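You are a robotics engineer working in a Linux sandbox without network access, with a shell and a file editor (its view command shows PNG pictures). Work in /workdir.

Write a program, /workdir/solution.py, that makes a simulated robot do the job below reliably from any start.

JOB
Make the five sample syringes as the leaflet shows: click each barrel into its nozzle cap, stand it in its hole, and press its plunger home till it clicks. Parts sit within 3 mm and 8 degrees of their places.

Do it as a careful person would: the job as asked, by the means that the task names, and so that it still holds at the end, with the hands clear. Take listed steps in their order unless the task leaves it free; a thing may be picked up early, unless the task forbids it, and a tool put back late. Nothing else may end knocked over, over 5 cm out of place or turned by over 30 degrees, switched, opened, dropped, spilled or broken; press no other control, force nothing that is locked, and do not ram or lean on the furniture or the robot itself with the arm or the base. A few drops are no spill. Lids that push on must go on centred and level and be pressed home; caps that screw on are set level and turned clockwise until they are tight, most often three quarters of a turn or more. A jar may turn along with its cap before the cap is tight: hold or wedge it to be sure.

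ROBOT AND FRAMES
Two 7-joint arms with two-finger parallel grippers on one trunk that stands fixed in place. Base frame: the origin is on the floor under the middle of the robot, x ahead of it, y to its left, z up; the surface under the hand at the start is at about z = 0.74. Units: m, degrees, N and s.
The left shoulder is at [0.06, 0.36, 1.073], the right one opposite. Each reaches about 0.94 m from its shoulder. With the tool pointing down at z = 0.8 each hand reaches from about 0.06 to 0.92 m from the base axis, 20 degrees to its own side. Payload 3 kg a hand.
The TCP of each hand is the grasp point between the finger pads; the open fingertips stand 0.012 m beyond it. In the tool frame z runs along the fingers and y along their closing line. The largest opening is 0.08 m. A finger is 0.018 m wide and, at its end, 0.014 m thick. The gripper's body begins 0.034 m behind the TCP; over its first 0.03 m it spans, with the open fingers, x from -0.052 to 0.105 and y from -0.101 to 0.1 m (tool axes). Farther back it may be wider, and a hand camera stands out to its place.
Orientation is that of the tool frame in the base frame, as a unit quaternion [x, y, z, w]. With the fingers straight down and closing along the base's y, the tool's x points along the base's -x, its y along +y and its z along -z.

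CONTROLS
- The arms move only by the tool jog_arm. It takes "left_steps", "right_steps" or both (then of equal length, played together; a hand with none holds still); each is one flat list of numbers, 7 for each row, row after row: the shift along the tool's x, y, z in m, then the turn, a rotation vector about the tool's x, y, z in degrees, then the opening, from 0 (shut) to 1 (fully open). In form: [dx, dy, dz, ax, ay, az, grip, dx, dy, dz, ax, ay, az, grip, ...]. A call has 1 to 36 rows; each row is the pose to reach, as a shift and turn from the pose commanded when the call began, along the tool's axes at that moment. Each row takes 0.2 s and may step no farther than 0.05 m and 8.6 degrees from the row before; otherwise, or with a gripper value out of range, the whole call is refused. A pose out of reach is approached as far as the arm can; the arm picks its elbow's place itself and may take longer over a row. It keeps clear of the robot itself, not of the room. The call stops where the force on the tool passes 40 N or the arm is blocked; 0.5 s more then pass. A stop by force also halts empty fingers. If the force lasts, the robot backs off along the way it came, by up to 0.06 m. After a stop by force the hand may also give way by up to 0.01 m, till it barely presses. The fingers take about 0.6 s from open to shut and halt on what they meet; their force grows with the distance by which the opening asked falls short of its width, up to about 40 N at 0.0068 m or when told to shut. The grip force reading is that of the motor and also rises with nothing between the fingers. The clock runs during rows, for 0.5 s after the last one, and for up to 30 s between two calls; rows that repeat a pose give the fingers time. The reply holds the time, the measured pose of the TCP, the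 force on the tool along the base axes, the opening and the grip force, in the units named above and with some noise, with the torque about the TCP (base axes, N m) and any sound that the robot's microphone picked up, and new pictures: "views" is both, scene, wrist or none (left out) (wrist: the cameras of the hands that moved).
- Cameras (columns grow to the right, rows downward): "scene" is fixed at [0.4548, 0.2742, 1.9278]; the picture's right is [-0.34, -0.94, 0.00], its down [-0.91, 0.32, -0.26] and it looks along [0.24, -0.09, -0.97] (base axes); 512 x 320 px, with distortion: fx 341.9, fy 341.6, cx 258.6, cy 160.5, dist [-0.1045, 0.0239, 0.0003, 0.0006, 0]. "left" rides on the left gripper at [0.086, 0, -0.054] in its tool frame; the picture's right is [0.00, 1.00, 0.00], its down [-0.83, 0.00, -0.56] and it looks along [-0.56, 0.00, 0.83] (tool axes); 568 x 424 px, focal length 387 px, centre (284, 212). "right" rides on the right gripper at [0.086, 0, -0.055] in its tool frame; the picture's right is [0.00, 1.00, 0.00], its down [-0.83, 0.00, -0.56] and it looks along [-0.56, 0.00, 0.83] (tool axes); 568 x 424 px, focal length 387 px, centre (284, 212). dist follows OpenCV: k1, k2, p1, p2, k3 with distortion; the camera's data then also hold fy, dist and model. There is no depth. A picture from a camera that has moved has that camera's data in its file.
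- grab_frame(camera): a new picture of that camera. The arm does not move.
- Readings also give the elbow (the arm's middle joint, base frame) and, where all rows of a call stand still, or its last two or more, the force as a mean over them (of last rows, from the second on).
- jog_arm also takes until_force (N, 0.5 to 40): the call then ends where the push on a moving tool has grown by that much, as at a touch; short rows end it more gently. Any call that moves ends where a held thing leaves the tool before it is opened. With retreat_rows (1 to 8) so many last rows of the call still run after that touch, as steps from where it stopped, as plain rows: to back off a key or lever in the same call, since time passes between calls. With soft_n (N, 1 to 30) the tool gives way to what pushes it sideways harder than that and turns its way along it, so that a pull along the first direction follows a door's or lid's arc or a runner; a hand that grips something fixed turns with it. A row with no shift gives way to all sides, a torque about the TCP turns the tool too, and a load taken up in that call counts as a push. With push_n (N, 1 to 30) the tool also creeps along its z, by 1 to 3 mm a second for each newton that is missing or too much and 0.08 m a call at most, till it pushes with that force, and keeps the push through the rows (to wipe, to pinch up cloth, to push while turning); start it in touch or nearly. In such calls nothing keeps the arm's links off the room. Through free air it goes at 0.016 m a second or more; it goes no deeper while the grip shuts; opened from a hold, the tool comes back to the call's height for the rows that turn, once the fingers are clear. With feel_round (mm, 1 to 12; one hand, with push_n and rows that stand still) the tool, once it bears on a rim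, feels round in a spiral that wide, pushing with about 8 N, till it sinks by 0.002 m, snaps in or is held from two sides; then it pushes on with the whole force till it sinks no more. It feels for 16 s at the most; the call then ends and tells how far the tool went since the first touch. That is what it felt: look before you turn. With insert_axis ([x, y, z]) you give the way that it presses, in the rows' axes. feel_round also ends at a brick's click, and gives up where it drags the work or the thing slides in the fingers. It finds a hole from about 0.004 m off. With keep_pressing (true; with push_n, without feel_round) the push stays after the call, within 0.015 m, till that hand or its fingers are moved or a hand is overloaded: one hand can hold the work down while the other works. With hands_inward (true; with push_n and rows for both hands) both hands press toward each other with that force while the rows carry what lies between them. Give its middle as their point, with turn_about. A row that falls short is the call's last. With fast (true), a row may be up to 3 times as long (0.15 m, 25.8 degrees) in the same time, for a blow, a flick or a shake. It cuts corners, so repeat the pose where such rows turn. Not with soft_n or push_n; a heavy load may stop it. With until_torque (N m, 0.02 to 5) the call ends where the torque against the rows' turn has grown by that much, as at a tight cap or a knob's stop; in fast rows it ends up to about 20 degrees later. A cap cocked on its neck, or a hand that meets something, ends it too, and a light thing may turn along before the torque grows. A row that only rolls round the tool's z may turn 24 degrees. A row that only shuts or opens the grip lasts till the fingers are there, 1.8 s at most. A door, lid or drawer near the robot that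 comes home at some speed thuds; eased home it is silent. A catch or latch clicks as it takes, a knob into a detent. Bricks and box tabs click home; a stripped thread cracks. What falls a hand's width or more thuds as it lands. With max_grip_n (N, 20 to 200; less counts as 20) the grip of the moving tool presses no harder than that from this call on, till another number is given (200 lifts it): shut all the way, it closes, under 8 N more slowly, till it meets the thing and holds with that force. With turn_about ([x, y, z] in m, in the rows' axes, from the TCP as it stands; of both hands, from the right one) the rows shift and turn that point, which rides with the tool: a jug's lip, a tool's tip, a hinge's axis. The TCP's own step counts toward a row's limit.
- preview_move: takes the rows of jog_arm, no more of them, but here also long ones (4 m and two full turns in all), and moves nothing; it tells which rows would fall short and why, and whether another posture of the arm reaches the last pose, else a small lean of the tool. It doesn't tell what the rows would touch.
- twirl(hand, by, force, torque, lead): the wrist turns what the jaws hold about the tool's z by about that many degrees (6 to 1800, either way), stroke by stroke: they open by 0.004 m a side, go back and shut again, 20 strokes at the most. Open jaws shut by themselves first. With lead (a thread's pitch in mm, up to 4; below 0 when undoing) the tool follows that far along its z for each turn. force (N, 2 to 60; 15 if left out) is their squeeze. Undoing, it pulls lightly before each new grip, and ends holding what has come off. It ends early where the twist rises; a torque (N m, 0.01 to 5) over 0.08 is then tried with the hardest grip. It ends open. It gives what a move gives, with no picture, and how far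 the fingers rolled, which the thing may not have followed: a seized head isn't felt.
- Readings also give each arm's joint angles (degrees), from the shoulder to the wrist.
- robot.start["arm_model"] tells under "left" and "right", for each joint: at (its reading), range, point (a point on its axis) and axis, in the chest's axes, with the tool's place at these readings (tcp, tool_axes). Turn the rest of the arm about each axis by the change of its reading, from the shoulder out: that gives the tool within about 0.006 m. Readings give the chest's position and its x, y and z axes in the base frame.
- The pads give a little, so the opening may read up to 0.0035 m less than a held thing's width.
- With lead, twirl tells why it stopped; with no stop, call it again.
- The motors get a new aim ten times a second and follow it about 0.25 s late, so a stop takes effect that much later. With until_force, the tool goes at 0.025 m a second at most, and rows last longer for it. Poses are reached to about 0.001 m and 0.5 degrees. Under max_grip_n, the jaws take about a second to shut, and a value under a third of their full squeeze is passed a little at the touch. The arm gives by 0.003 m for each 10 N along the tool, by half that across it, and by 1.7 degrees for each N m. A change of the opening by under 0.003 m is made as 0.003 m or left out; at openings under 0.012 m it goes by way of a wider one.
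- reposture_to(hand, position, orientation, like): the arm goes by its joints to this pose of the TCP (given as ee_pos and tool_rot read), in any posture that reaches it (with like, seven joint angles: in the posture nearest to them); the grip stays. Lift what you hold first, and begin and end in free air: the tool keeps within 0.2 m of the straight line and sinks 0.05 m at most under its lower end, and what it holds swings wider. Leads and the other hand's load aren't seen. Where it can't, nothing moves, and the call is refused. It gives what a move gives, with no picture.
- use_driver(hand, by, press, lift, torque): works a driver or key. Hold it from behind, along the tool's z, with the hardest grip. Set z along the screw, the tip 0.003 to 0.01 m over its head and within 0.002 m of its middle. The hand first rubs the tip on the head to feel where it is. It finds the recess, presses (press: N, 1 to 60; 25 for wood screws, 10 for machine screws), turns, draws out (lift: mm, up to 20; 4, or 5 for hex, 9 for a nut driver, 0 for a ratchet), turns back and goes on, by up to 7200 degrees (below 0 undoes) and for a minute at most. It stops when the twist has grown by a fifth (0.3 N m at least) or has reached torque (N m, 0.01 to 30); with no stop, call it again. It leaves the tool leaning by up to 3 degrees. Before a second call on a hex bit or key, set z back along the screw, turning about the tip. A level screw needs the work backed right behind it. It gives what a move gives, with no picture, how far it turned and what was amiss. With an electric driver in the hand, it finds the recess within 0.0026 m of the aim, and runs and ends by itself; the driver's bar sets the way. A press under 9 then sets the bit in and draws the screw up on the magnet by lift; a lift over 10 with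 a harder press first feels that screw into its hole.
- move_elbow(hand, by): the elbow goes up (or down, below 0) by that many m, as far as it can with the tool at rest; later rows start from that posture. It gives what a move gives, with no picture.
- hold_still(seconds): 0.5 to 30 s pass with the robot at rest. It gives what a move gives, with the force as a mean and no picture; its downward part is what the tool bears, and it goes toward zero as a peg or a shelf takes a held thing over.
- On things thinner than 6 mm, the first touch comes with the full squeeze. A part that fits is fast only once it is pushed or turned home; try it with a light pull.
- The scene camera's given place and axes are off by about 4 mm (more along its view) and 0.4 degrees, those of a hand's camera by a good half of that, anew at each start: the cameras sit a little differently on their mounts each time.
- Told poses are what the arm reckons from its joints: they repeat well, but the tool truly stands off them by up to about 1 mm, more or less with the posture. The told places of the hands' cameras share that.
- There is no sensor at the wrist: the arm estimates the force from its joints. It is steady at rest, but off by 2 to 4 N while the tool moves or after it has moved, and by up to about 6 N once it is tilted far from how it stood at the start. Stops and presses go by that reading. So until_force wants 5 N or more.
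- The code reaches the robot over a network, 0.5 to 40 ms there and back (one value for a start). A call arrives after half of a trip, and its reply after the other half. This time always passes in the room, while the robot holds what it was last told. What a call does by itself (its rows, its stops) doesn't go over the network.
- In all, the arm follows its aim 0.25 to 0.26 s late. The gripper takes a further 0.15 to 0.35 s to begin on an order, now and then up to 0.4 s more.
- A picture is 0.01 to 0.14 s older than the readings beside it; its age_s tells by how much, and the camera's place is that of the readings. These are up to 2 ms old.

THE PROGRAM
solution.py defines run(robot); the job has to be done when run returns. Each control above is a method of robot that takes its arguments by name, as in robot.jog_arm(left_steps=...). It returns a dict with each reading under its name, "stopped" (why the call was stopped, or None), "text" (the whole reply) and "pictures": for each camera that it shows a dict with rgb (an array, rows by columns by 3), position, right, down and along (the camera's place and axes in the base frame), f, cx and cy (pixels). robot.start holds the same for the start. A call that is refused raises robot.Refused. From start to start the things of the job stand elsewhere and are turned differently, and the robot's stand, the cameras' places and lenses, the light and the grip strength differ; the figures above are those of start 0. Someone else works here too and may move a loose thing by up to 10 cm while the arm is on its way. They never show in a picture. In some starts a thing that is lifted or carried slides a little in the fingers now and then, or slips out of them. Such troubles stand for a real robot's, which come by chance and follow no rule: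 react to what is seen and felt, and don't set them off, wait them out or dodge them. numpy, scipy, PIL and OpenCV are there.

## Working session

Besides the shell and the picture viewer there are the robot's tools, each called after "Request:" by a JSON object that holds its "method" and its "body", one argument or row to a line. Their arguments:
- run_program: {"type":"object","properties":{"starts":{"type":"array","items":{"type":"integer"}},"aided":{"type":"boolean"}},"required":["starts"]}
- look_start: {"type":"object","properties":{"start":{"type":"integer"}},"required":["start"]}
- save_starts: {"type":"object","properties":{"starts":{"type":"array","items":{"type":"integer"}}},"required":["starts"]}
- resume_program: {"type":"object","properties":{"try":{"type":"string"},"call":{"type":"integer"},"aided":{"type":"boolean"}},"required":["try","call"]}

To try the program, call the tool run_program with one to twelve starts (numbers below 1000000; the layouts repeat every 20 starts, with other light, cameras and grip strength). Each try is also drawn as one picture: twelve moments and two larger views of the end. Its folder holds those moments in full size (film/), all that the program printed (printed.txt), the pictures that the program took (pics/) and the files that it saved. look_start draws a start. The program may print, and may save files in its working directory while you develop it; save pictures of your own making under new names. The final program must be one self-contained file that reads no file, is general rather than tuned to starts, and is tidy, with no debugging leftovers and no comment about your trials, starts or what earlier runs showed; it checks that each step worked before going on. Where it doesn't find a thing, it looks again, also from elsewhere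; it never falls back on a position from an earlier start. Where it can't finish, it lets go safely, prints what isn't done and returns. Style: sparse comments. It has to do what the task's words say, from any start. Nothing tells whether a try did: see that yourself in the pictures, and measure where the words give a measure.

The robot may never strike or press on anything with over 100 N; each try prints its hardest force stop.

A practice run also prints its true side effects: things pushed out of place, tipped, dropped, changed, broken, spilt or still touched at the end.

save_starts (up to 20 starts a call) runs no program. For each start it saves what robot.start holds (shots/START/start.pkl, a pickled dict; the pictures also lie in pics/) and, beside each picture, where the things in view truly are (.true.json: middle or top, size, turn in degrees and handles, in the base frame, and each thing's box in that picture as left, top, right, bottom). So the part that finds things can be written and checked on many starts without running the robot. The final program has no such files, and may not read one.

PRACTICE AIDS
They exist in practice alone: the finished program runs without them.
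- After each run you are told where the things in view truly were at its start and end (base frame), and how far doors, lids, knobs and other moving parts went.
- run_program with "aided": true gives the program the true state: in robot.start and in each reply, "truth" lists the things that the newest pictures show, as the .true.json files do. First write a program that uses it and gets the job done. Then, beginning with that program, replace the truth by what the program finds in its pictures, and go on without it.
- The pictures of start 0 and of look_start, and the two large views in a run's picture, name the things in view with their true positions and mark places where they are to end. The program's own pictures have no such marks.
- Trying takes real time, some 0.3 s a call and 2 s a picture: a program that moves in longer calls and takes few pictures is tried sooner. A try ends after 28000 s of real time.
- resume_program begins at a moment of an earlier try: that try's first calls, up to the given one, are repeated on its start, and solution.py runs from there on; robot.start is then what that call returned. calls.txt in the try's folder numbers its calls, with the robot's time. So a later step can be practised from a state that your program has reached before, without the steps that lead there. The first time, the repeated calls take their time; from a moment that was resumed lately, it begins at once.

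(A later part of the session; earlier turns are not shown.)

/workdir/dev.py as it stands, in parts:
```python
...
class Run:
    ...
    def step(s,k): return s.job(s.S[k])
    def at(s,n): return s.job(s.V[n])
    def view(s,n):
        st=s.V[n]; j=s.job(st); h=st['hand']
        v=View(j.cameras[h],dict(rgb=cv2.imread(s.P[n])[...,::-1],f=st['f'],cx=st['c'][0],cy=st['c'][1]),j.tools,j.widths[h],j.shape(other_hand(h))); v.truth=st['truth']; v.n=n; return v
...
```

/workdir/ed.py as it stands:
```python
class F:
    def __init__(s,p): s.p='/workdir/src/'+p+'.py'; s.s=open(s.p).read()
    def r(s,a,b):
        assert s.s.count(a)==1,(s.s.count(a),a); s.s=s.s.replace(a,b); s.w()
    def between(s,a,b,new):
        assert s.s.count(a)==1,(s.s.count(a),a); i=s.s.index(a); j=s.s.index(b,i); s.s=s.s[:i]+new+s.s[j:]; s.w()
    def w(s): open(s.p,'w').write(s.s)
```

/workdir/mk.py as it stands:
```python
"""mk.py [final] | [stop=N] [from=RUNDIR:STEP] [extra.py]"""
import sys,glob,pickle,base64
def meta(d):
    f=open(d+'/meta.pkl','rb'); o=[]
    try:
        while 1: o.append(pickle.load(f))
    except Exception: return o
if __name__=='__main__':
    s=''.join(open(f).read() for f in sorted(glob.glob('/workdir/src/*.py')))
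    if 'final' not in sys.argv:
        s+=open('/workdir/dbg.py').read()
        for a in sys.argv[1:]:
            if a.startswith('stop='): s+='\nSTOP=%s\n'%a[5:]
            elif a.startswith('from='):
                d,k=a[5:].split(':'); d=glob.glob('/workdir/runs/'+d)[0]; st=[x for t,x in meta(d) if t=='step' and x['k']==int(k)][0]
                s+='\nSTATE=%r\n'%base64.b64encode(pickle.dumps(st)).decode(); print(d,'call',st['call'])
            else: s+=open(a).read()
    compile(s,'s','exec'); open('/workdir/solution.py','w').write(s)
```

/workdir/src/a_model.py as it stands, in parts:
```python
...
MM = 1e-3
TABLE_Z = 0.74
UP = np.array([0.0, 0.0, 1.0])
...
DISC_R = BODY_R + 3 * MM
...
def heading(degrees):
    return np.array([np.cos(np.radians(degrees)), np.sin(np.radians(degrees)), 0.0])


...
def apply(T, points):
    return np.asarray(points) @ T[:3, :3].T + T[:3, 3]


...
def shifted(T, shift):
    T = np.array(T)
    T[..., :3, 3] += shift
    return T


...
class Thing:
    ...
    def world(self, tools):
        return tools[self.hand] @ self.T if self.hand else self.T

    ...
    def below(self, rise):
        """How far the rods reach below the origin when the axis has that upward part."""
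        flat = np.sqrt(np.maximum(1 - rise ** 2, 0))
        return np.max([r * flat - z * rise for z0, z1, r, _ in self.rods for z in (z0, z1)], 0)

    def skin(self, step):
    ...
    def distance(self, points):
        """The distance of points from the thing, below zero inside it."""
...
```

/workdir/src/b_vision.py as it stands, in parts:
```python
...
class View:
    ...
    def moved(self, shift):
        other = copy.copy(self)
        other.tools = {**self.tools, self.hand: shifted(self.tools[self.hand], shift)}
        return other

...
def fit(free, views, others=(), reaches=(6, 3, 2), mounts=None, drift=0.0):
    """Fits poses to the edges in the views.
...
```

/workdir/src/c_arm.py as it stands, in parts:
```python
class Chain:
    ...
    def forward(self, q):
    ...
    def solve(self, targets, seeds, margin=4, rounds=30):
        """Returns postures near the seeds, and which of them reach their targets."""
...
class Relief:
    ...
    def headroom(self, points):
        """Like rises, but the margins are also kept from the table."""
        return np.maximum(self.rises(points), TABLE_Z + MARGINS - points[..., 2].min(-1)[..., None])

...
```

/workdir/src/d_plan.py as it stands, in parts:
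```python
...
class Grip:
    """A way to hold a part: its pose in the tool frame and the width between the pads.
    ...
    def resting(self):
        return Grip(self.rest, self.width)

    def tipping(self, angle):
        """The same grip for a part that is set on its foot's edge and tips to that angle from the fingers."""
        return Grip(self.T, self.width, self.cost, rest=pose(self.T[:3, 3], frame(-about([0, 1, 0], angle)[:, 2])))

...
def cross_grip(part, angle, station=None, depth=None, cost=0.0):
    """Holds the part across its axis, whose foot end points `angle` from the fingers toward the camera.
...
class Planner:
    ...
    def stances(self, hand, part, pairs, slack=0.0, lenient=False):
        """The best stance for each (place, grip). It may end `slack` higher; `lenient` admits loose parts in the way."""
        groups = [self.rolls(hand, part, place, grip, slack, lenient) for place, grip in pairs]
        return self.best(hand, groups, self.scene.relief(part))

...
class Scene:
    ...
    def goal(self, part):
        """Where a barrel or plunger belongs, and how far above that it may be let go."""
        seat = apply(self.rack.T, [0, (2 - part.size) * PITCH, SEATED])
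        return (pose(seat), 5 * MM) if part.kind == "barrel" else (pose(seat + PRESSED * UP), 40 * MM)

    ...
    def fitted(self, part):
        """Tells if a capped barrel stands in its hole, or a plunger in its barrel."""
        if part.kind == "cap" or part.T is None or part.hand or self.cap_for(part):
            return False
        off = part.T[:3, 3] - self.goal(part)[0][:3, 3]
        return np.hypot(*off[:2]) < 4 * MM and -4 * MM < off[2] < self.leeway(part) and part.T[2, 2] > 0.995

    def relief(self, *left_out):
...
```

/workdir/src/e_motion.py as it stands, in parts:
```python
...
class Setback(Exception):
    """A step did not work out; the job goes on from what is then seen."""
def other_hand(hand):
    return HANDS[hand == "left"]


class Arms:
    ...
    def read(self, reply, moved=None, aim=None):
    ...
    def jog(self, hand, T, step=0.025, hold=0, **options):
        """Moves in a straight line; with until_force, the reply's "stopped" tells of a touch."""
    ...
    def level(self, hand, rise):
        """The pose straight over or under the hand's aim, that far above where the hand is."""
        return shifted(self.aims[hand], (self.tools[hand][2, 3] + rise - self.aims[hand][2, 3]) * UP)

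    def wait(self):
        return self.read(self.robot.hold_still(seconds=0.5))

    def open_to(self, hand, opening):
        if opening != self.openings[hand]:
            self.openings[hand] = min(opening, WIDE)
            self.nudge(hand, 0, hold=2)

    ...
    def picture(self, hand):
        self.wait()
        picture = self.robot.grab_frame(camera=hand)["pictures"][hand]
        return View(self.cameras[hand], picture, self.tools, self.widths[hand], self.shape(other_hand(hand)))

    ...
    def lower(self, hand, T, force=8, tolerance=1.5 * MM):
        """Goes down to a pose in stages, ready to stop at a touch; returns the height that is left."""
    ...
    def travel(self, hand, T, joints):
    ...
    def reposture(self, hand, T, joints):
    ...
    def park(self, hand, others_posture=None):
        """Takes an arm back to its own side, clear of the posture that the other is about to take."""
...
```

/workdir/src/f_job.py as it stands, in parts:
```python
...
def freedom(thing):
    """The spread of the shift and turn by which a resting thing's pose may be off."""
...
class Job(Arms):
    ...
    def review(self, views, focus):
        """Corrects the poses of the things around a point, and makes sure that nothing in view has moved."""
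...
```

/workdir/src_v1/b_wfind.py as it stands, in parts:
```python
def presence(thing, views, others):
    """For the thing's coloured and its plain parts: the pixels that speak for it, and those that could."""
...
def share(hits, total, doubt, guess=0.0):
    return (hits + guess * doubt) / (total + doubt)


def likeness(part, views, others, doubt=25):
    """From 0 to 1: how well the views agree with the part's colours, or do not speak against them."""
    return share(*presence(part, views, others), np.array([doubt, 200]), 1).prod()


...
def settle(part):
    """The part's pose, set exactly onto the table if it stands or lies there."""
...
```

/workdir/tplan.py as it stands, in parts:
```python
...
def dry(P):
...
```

View /workdir/view/a.png

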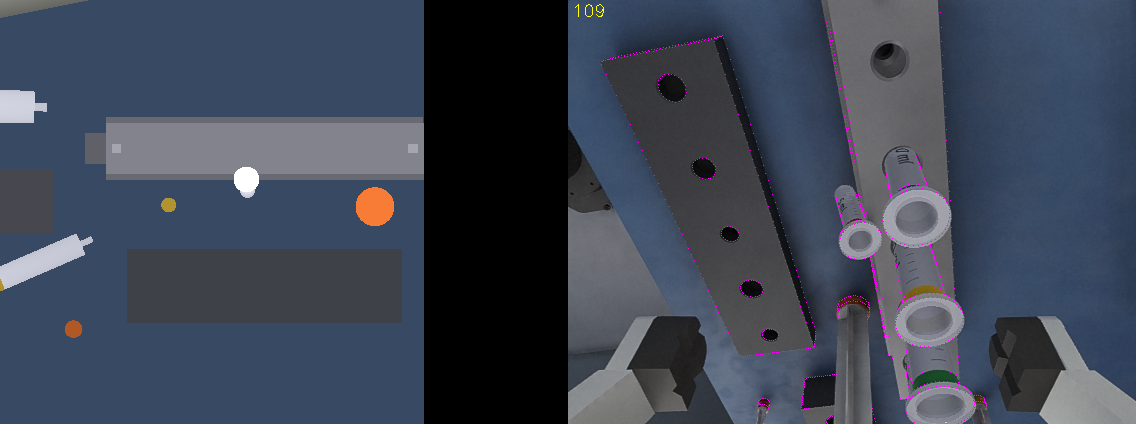

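```bash
cd /workdir && awk '/^STEP 4 /,/^STEP 6 /' runs/015_start19/log.txt | cut -c1-150;  awk '/^STEP 14 /,/^STEP 19 /' runs/015_start1/log.txt | cut -c1-150; awk '/^STEP 12 /,/^STEP 14 /' runs/015_start16/log.txt | grep -v "^      c" | cut -c1-190
```

```text
STEP 4 call 191 clock 300.9 cpu 65 held None
  plan 1.4 10 ml barrel left 60 [0.67 0.39 0.77] [0.72 0.53]
      c192 rep r [ 420.  -420.7 1099.7] F [1.2, 0.3, -0.3] w 0.08   
      c193 rep l [ 777.4   51.8 1028.2] F [-0.3, 0.8, 0.1] w 0.08   
      c194 rep l [671.8 367.1 924.9] F [-2.9, -2.6, 0.0] w 0.08   
      pic 49 left
      c197 rep l [670.1 388.  830.7] F [0.2, -2.3, 0.6] w 0.08   
      pic 50 left
      c200 jog l [670.2 388.3 830.4] F [0.0, -2.1, 0.8] w 0.0251   
      c201 jog l [669.5 388.  790.8] F [0.2, -2.0, 2.4] w 0.0251 8  
      c202 jog l [669.8 388.4 782.4] F [-0.3, -1.6, 1.4] w 0.0251 8  
      c203 jog l [669.1 388.5 774.7] F [-2.2, -1.2, 0.7] w 0.0251 8  
      c204 jog l [669.1 388.4 774.9] F [-2.3, -1.2, 1.4] w 0.0173   
      c205 jog l [669.5 388.  790.1] F [-0.6, -1.7, -2.6] w 0.0173   
      c206 jog l [669.5 388.7 826.4] F [0.5, -0.3, -0.1] w 0.0173   
STEP 5 call 206 clock 331.1 cpu 73 held 10 ml barrel
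      pic 51 left
  hold 10 ml barrel q 0.77 foot [ 0.48 -0.41  0.1 ] ang -1.3 y 0.3
      c209 rep l [763.1 656.7 861.8] F [-0.8, -2.1, -0.6] w 0.0173   
      pic 52 left
  hold 10 ml barrel q 0.82 foot [ 0.43 -0.39  0.19] ang -1.4 y 0.3
      c212 jog l [763.7 656.5 821.7] F [-0.2, -1.2, 3.1] w 0.0173 6  
      c213 jog l [764.2 656.4 804.5] F [-1.1, -0.6, 0.9] w 0.0173 6  
      c214 jog l [763.8 657.4 797. ] F [-0.3, -1.4, 0.6] w 0.0173 6  
      c215 jog l [763.8 657.4 797. ] F [-0.3, -1.6, 1.0] w 0.0414   
      c216 jog l [763.8 657.4 797. ] F [-0.3, -1.5, 0.9] w 0.08   
      c217 rep l [706.6 603.8 911.1] F [0.0, 0.2, -0.5] w 0.08   
      pic 53 left
  SETBACK the 10 ml barrel is not where it was
STEP 6 call 219 clock 347.6 cpu 74 held None
STEP 14 call 388 clock 579.1 cpu 69 held None
  plan 0.4 5 ml barrel left -90 [0.77 0.64 0.75] [0.68 0.61]
      c389 rep r [ 420.  -420.7 1099.6] F [-1.1, -0.1, 1.5] w 0.0799   
      c390 rep l [777.4 156.6 971. ] F [0.2, -1.9, 0.3] w 0.0799   
      c391 rep l [747.4 634.  908.8] F [2.0, -2.0, -0.5] w 0.0799   
      pic 73 left
      c394 rep l [771.3 646.3 796.9] F [1.3, -1.1, 1.5] w 0.0799   
      pic 74 left
      c397 jog l [771.1 646.4 797.1] F [1.4, -1.0, 1.4] w 0.0335   
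      c398 jog l [771.8 646.3 762.7] F [0.3, -3.6, 0.8] w 0.0335 8  
      c399 jog l [771.1 646.  754. ] F [0.0, 0.7, -0.3] w 0.0335 8  
      c400 jog l [771.1 646.  754. ] F [0.1, 1.4, -0.7] w 0.0132   
      c401 jog l [771.5 645.9 782.8] F [-0.9, -0.4, -1.3] w 0.0132   
STEP 15 call 401 clock 601.4 cpu 72 held 5 ml barrel
      pic 75 left
  hold 5 ml barrel q 0.91 foot [ 1.23 -0.02 -1.14] ang 0.5 y -0.1
      c404 rep l [771.9 645.9 872.9] F [-0.8, -1.3, -1.2] w 0.0132   
      c405 rep l [627.6 706.2 816.9] F [2.5, -0.7, -0.5] w 0.0132   
      pic 76 left
  hold 5 ml barrel q 0.91 foot [ 1.25  0.   -1.15] ang 0.5 y -0.1
      c408 jog l [627.6 706.2 781.5] F [0.1, -0.2, -0.3] w 0.0132 6  
      c409 jog l [626.8 706.3 773.6] F [0.3, 0.8, -0.4] w 0.0132 6  
      c410 jog l [626.8 706.3 774. ] F [1.3, -1.1, -1.2] w 0.037   
      c411 jog l [627.  706.5 785.6] F [0.0, 0.1, -2.5] w 0.037   
      c412 jog l [627.  706.6 785.8] F [0.0, 0.0, -2.4] w 0.0799   
      c413 rep l [674.8 623.4 907.5] F [-0.4, 0.0, -1.4] w 0.0799   
      pic 77 left
  SETBACK the 5 ml barrel is not where it was
STEP 16 call 415 clock 617.5 cpu 74 held None
      c416 rep l [ 644.6  560.2 1048.3] F [-0.4, -0.2, -2.2] w 0.0799   
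      pic 78 left
      c419 rep l [ 645.2  661.8 1049.1] F [-0.3, -0.4, -1.4] w 0.0799   
      pic 79 left
      c422 rep l [ 812.2  648.8 1048.2] F [0.9, 0.9, 0.1] w 0.0799   
      pic 80 left
      c425 rep l [ 811.7  547.2 1047.5] F [1.1, 1.0, -1.6] w 0.0799   
      pic 81 left
STEP 17 call 427 clock 631.1 cpu 74 held None
  plan 0.1 5 ml barrel left -90 [0.65 0.72 0.75] [0.68 0.61]
      c428 rep l [633.9 699.5 907.5] F [2.6, -0.6, -1.7] w 0.0799   
      pic 82 left
  SETBACK there is no room to grip the 5 ml barrel
STEP 18 call 430 clock 636.5 cpu 76 held None
  plan 0.1 5 ml barrel left pinch [0.65 0.72 0.75] [0.7  0.63]
      pic 83 left
      c433 rep l [645.  753.3 807.5] F [1.8, -1.3, 0.0] w 0.0799   
      pic 84 left
      c436 jog l [645.1 753.  806.4] F [1.6, -0.6, -0.5] w 0.0248   
      c437 jog l [644.9 753.8 772.6] F [-0.1, -1.3, 1.4] w 0.0248 5  
      c438 jog l [644.9 753.7 765.5] F [-0.4, -1.0, 3.9] w 0.0248 5  
      c439 jog l [644.7 753.6 765.1] F [-0.5, -1.8, 2.4] w 0.0024   
      c440 jog l [645.4 753.6 779.5] F [0.5, -1.5, -1.6] w 0.0024   
      c441 jog l [645.4 752.9 798.1] F [1.2, -1.1, -1.5] w 0.0024   
STEP 19 call 441 clock 655.0 cpu 80 held 5 ml barrel
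STEP 12 call 277 clock 442.9 cpu 86 held 10 ml barrel
      pic 52 right
  hold 10 ml barrel q 0.89 foot [ 0.37  0.5  -0.8 ] ang 1.0 y 0.0
      pic 53 right
      pic 54 left
      pic 55 left
  hold 10 ml barrel q 0.95 foot [ 0.35  0.5  -0.75] ang 0.8 y -0.1
  line 10 ml barrel rack [53, 54, 55] [209.99 230.  ] [310. 348.] corr [-0.69 -0.36  0.48] foot [ 0.34  0.5  -0.73] target [729.17  49.22 740.41] [-0.  0.]
  aligned [0.02 0.35 1.93] [0.03 0.14]
  inserted 10 ml barrel 0.0007 0.0
      pic 56 left
  standing ('10 ml barrel', array([50.42, 64.  ]), array([ 0.55, -0.02,  0.78]))
  SETBACK something is not where it should be
STEP 13 call 306 clock 480.9 cpu 89 held None
      pic 57 right
      pic 58 right
      pic 59 right
      pic 60 right
      pic 61 right
      pic 62 right
      pic 63 right
      pic 64 right
      pic 65 right
      pic 66 right
      pic 67 right
      pic 68 right
STEP 14 call 344 clock 520.2 cpu 93 held None
```

```bash
cd /workdir && export OMP_NUM_THREADS=1 && rm -rf src_v2 && cp -r src src_v2 && cat > x1.py <<'E'
from ed import F
m=F('e_motion')
m.r('''    def reposture(self, hand, T, joints):
        try:
            reply = self.robot.reposture_to(hand=hand, position=T[:3, 3].tolist(), like=joints.tolist(),
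                                            orientation=Rotation.from_matrix(T[:3, :3]).as_quat().tolist())
        except self.robot.Refused:
            self.refused.append((self.joints[hand], joints))
            return False
        if self.read(reply, hand, T)["stopped"]:
            self.wait()
            raise Setback(reply["stopped"])
        return True
''','''    def reposture(self, hand, T, joints):
        """Goes straight to a posture, in several legs if a held part is swung far; tells if the robot accepted that."""
        here = self.joints[hand]
        legs = 1 + int(abs(joints - here).max() / 130) * bool(self.scene.held)
        for E, q in [(self.chains[hand].forward(q)[0][0], q) for q in np.linspace(here, joints, legs + 1)[1:-1]] + [(T, joints)]:
            try:
                reply = self.robot.reposture_to(hand=hand, position=E[:3, 3].tolist(), like=q.tolist(),
                                                orientation=Rotation.from_matrix(E[:3, :3]).as_quat().tolist())
            except self.robot.Refused:
                self.refused += [(here, joints), (self.joints[hand], joints)]
                return False
            if self.read(reply, hand, E)["stopped"]:
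                self.wait()
                raise Setback(reply["stopped"])
        return True
''')
m.r('''        self.park(other_hand(stance.hand), stance.joints)
        self.travel(stance.hand, stance.hover, stance.joints)
''','''        hand, T, joints = stance.hand, stance.hover, stance.joints
        lack = self.scene.relief().headroom(apply(T, self.skin(hand)))[-2] + 6 * MM
        if 0 < lack < 0.2:
            T = shifted(T, lack * UP)
            joints = self.chains[hand].solve(T, joints)[0][0]
        self.park(other_hand(hand), joints)
        self.travel(hand, T, joints)
''')
p=F('d_plan')
p.r('''    angles = range(-78, 79, 6)
    if part.kind == "plunger":
        return [Grip(cross_grip(part, a, part.top - 1.3 * MM, 6 * MM).T, 2 * DISC_R[part.size], 2.5) for a in angles]
    return [cross_grip(part, a, 0.021 if part.kind == "cap" else None, 7 * MM, 1) for a in angles]
''','''    angles, (low, high, rim, _) = range(-78, 79, 6), part.rods[-1]
    if part.kind == "cap":
        return [cross_grip(part, a, 0.021, 7 * MM, 1) for a in angles]
    grips = [Grip(cross_grip(part, a, (low + high) / 2, 6 * MM).T, 2 * rim, 2.5) for a in angles]
    return grips + [cross_grip(part, a, None, 7 * MM, 1) for a in angles if part.kind == "barrel"]
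''')
p.r('''self.stances(hand, part, [(T, s.grip.resting()) for (T, _), s in pairs])):''','''self.put_stances(hand, part, [(T, s.grip) for (T, _), s in pairs])):''')
p.r('''    def click_stances(self''','''    def put_stances(self, hand, part, pairs):
        flat = all(abs(T[2, 2]) < 0.5 for T, _ in pairs)
        return self.stances(hand, part, [(T, grip.resting()) for T, grip in pairs], 3 * MM * (flat and part.hand is not None))

    def click_stances(self''')
w=F('b_wfind')
w.r('''        return flat
    return part.T
''','''        return flat
    return shifted(part.T, max(TABLE_Z + part.below(axis[2]) - part.T[2, 3], 0) * UP)
''')
j=F('f_job')
j.r('''        put = None if place is None else self.planner.stances(hand, part, [(place, grip.resting())])[0]
        for upright, tried in [(True, grip)] * (part.kind != "barrel") + [(False, g) for g in (grip, grip.tipping(48), grip.tipping(-68))]:
''','''        put = None if place is None else self.planner.put_stances(hand, part, [(place, grip)])[0]
        tipped = [grip.tipping(48 if grip.angle > -15 else -68)] * (-68 < grip.angle < 48 and not grip.endwise)
        for upright, tried in [(True, grip)] * (part.kind != "barrel") + [(False, g) for g in [grip] + tipped]:
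''')
j.r('''self.planner.stances(hand, part, [(place, tried.resting())])[0]''','''self.planner.put_stances(hand, part, [(place, tried)])[0]''')
p.r('''        self.endwise = abs(T[1, 2]) > 0.5
''','''        self.angle = float(np.degrees(np.arctan2(-T[0, 2], -T[2, 2])))
        self.endwise = abs(T[1, 2]) > 0.5
''')
j.r('''            if thing.rods and ((scene.fitted(thing) and thing not in also) or likeness(thing, views, scene.known) > 0.3):
                continue
            trial, others = thing.at(thing.T), [t for t in scene.known if t is not thing]
            met = fit({trial: freedom(thing)}, views, others, (5, 2), drift=0.5 * MM)[trial]
''','''            near = [v for v in views if thing.distance(v.eye) < 0.47 or thing in also]
            if thing.rods and ((scene.fitted(thing) and thing not in also) or likeness(thing, near, scene.known) > 0.3):
                continue
            trial, others = thing.at(thing.T), [t for t in scene.known if t is not thing]
            met = fit({trial: freedom(thing)}, near, others, (5, 2), drift=0.5 * MM)[trial]
''')
j.r('''    def review(self, views, focus):
        """Corrects the poses of the things around a point, and makes sure that nothing in view has moved."""
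        scene = self.scene
        near = [t for t in scene.others() if t.distance(focus) < 0.08 and t.kind != "leaflet"]
        fit({t: freedom(t) for t in near}, views, scene.known, (7, 4, 2))
''','''    def review(self, views, part):
        """Corrects the poses of a part and the things around it, and makes sure that nothing in view has moved."""
        scene = self.scene
        part.T = find_nearby(part, views, scene.others(part))
        near = [t for t in scene.others() if t.distance(part.place) < 0.08 and t.kind != "leaflet"]
        fit({t: freedom(t) for t in near}, views, scene.known, (7, 4, 2))
        part.T = settle(part)
''')
j.r('self.review(views, thing.place)','self.review(views, thing)')
j.r('self.review(views + [self.picture(hand)], part.place)','self.review(views + [self.picture(hand)], part)')
i=j.s.index('def freedom(thing)'); k=j.s.index('class Job'); fr=j.s[i:k]; j.s=j.s[:i]+j.s[k:]; j.w()
w.r('def bore_votes(',fr+'''def find_nearby(part, views, others):
    """The pose of a part that may have rolled or slid a little way."""
    def support(trial):
        hits, total = presence(trial, views, others)
        return (2 * hits - total) @ [1, 0.3]

    trials = [part.at(shifted(part.T, [x, y, 0])) for x, y in itertools.product(np.arange(-3, 4) * 5.5 * MM, repeat=2)]
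    results = []
    for trial in [part.at(part.T)] + sorted(trials, key=support)[-3:]:
        met = fit({trial: freedom(part)}, views, others, (7, 4, 2))[trial]
        results.append((share(*met, 6) * likeness(trial, views, others), trial.T))
    quality, T = max(results, key=lambda r: r[0])
    return T if quality > max(results[0][0] + 0.1, 0.35) else results[0][1]


def bore_votes(''')
j.r('''        left = self.lower(hand, shifted(pick.T, -1.5 * MM * UP * grip.pinch), 5 if grip.pinch else 8, 3 * MM)
''','''        bottom, force = (shifted(pick.T, -1.5 * MM * UP), 5) if grip.pinch else (pick.T, 8)
        left = self.lower(hand, bottom, force, 3 * MM)
        if grip.pinch and grip.skew and left < 0.01:
            self.open_to(hand, 5 * MM)
            left = self.lower(hand, bottom, force, 3 * MM)
''')
j.r('''        left = self.lower(hand, self.level(hand, goal[2, 3] + early - part.world(self.tools)[2, 3]), 11, 3 * MM)
''','''        left = self.ease_in(hand, self.level(hand, goal[2, 3] + early - part.world(self.tools)[2, 3]))
''')
j.r('''    def push(self, hand''','''    def ease_in(self, hand, T):
        """Lowers a held part into a hole, trying a little to each side where it catches; returns the height that is left."""
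        left = self.lower(hand, T, 11, 3 * MM)
        for azimuth in (180, 270, 90, 0):
            if left > 3 * MM:
                aside = shifted(T, 1.2 * MM * heading(azimuth))
                self.jog(hand, shifted(aside, (left + 3 * MM) * UP), step=0.002)
                left = self.lower(hand, aside, 11, 3 * MM)
        return left

    def push(self, hand''')
E
python x1.py && cat > x2.py <<'E'
from dev import *
from tplan import *
np.set_printoptions(precision=4)
for run,n,name in(('015_start16',112,'20 ml cap'),('015_start16',114,'20 ml cap'),('015_start3',22,'5 ml barrel'),('015_start3',31,'5 ml barrel'),('015_start3',40,'5 ml barrel'),('015_start1',77,'5 ml barrel'),('015_start19',53,'10 ml barrel'),('015_start11',61,'5 ml barrel')):
    R=Run(run); j=R.at(n); v=R.view(n); p=j.by[name]; t=time.time(); T=find_nearby(p,[v],j.scene.others(p)); 
    L=[x for x in v.truth if p.kind in x['name']]; x=min(L,key=lambda x:np.linalg.norm(x['centre']-p.place))
    print(run,n,name,'before',(p.place-x['centre'])*1e3,'after',(p.at(T).place-x['centre'])*1e3,'%.2fs'%(time.time()-t))
R=Run('015_start19'); j=R.step(0); print(dry(j.planner))
E
python x2.py
```

```text
015_start16 112 20 ml cap before [ 0.2281 -9.2573  0.05  ] after [ 0.3296 -2.2561  0.05  ] 0.36s
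015_start16 114 20 ml cap before [0.0564 0.2744 0.6   ] after [0.1987 0.4265 0.8579] 0.18s
015_start3 22 5 ml barrel before [-63.0105 -38.1563   0.271 ] after [-62.2911 -37.6346   0.271 ] 0.30s
015_start3 31 5 ml barrel before [-54.3896 -33.496    0.271 ] after [-54.2284 -33.7682   0.271 ] 0.30s
015_start3 40 5 ml barrel before [-42.3896 -51.496    0.271 ] after [-42.3896 -51.496    0.271 ] 0.35s
015_start1 77 5 ml barrel before [  7.5749 -69.5017   2.271 ] after [  7.5749 -69.5017   2.271 ] 0.32s
015_start19 53 10 ml barrel before [67.1216  0.81   -3.902 ] after [67.852   1.0545 -3.902 ] 0.28s
015_start11 61 5 ml barrel before [10.7008  6.1265  0.271 ] after [ 0.0901 -0.469   0.271 ] 0.28s
['b0:R-66(3)>0.77,-0.45', 'c0:R0(1)>0.66,-0.48^', 'b0:R45(0)', 'b2:L77(1)', 'b1:L60(1)>0.72,0.53', 'b1:L45(1)', 'b4:L55(3)', 'b3:L-90(0)>0.78,0.60', 'b3:L45(0)', 'p4:R20(0)', 'p2:R20(0)', 'p0:L20(0)', 'p3:R20(0)', 'p1:R35(0)']
```

```bash
cd /workdir && python mk.py
```

```text
(no output)
```

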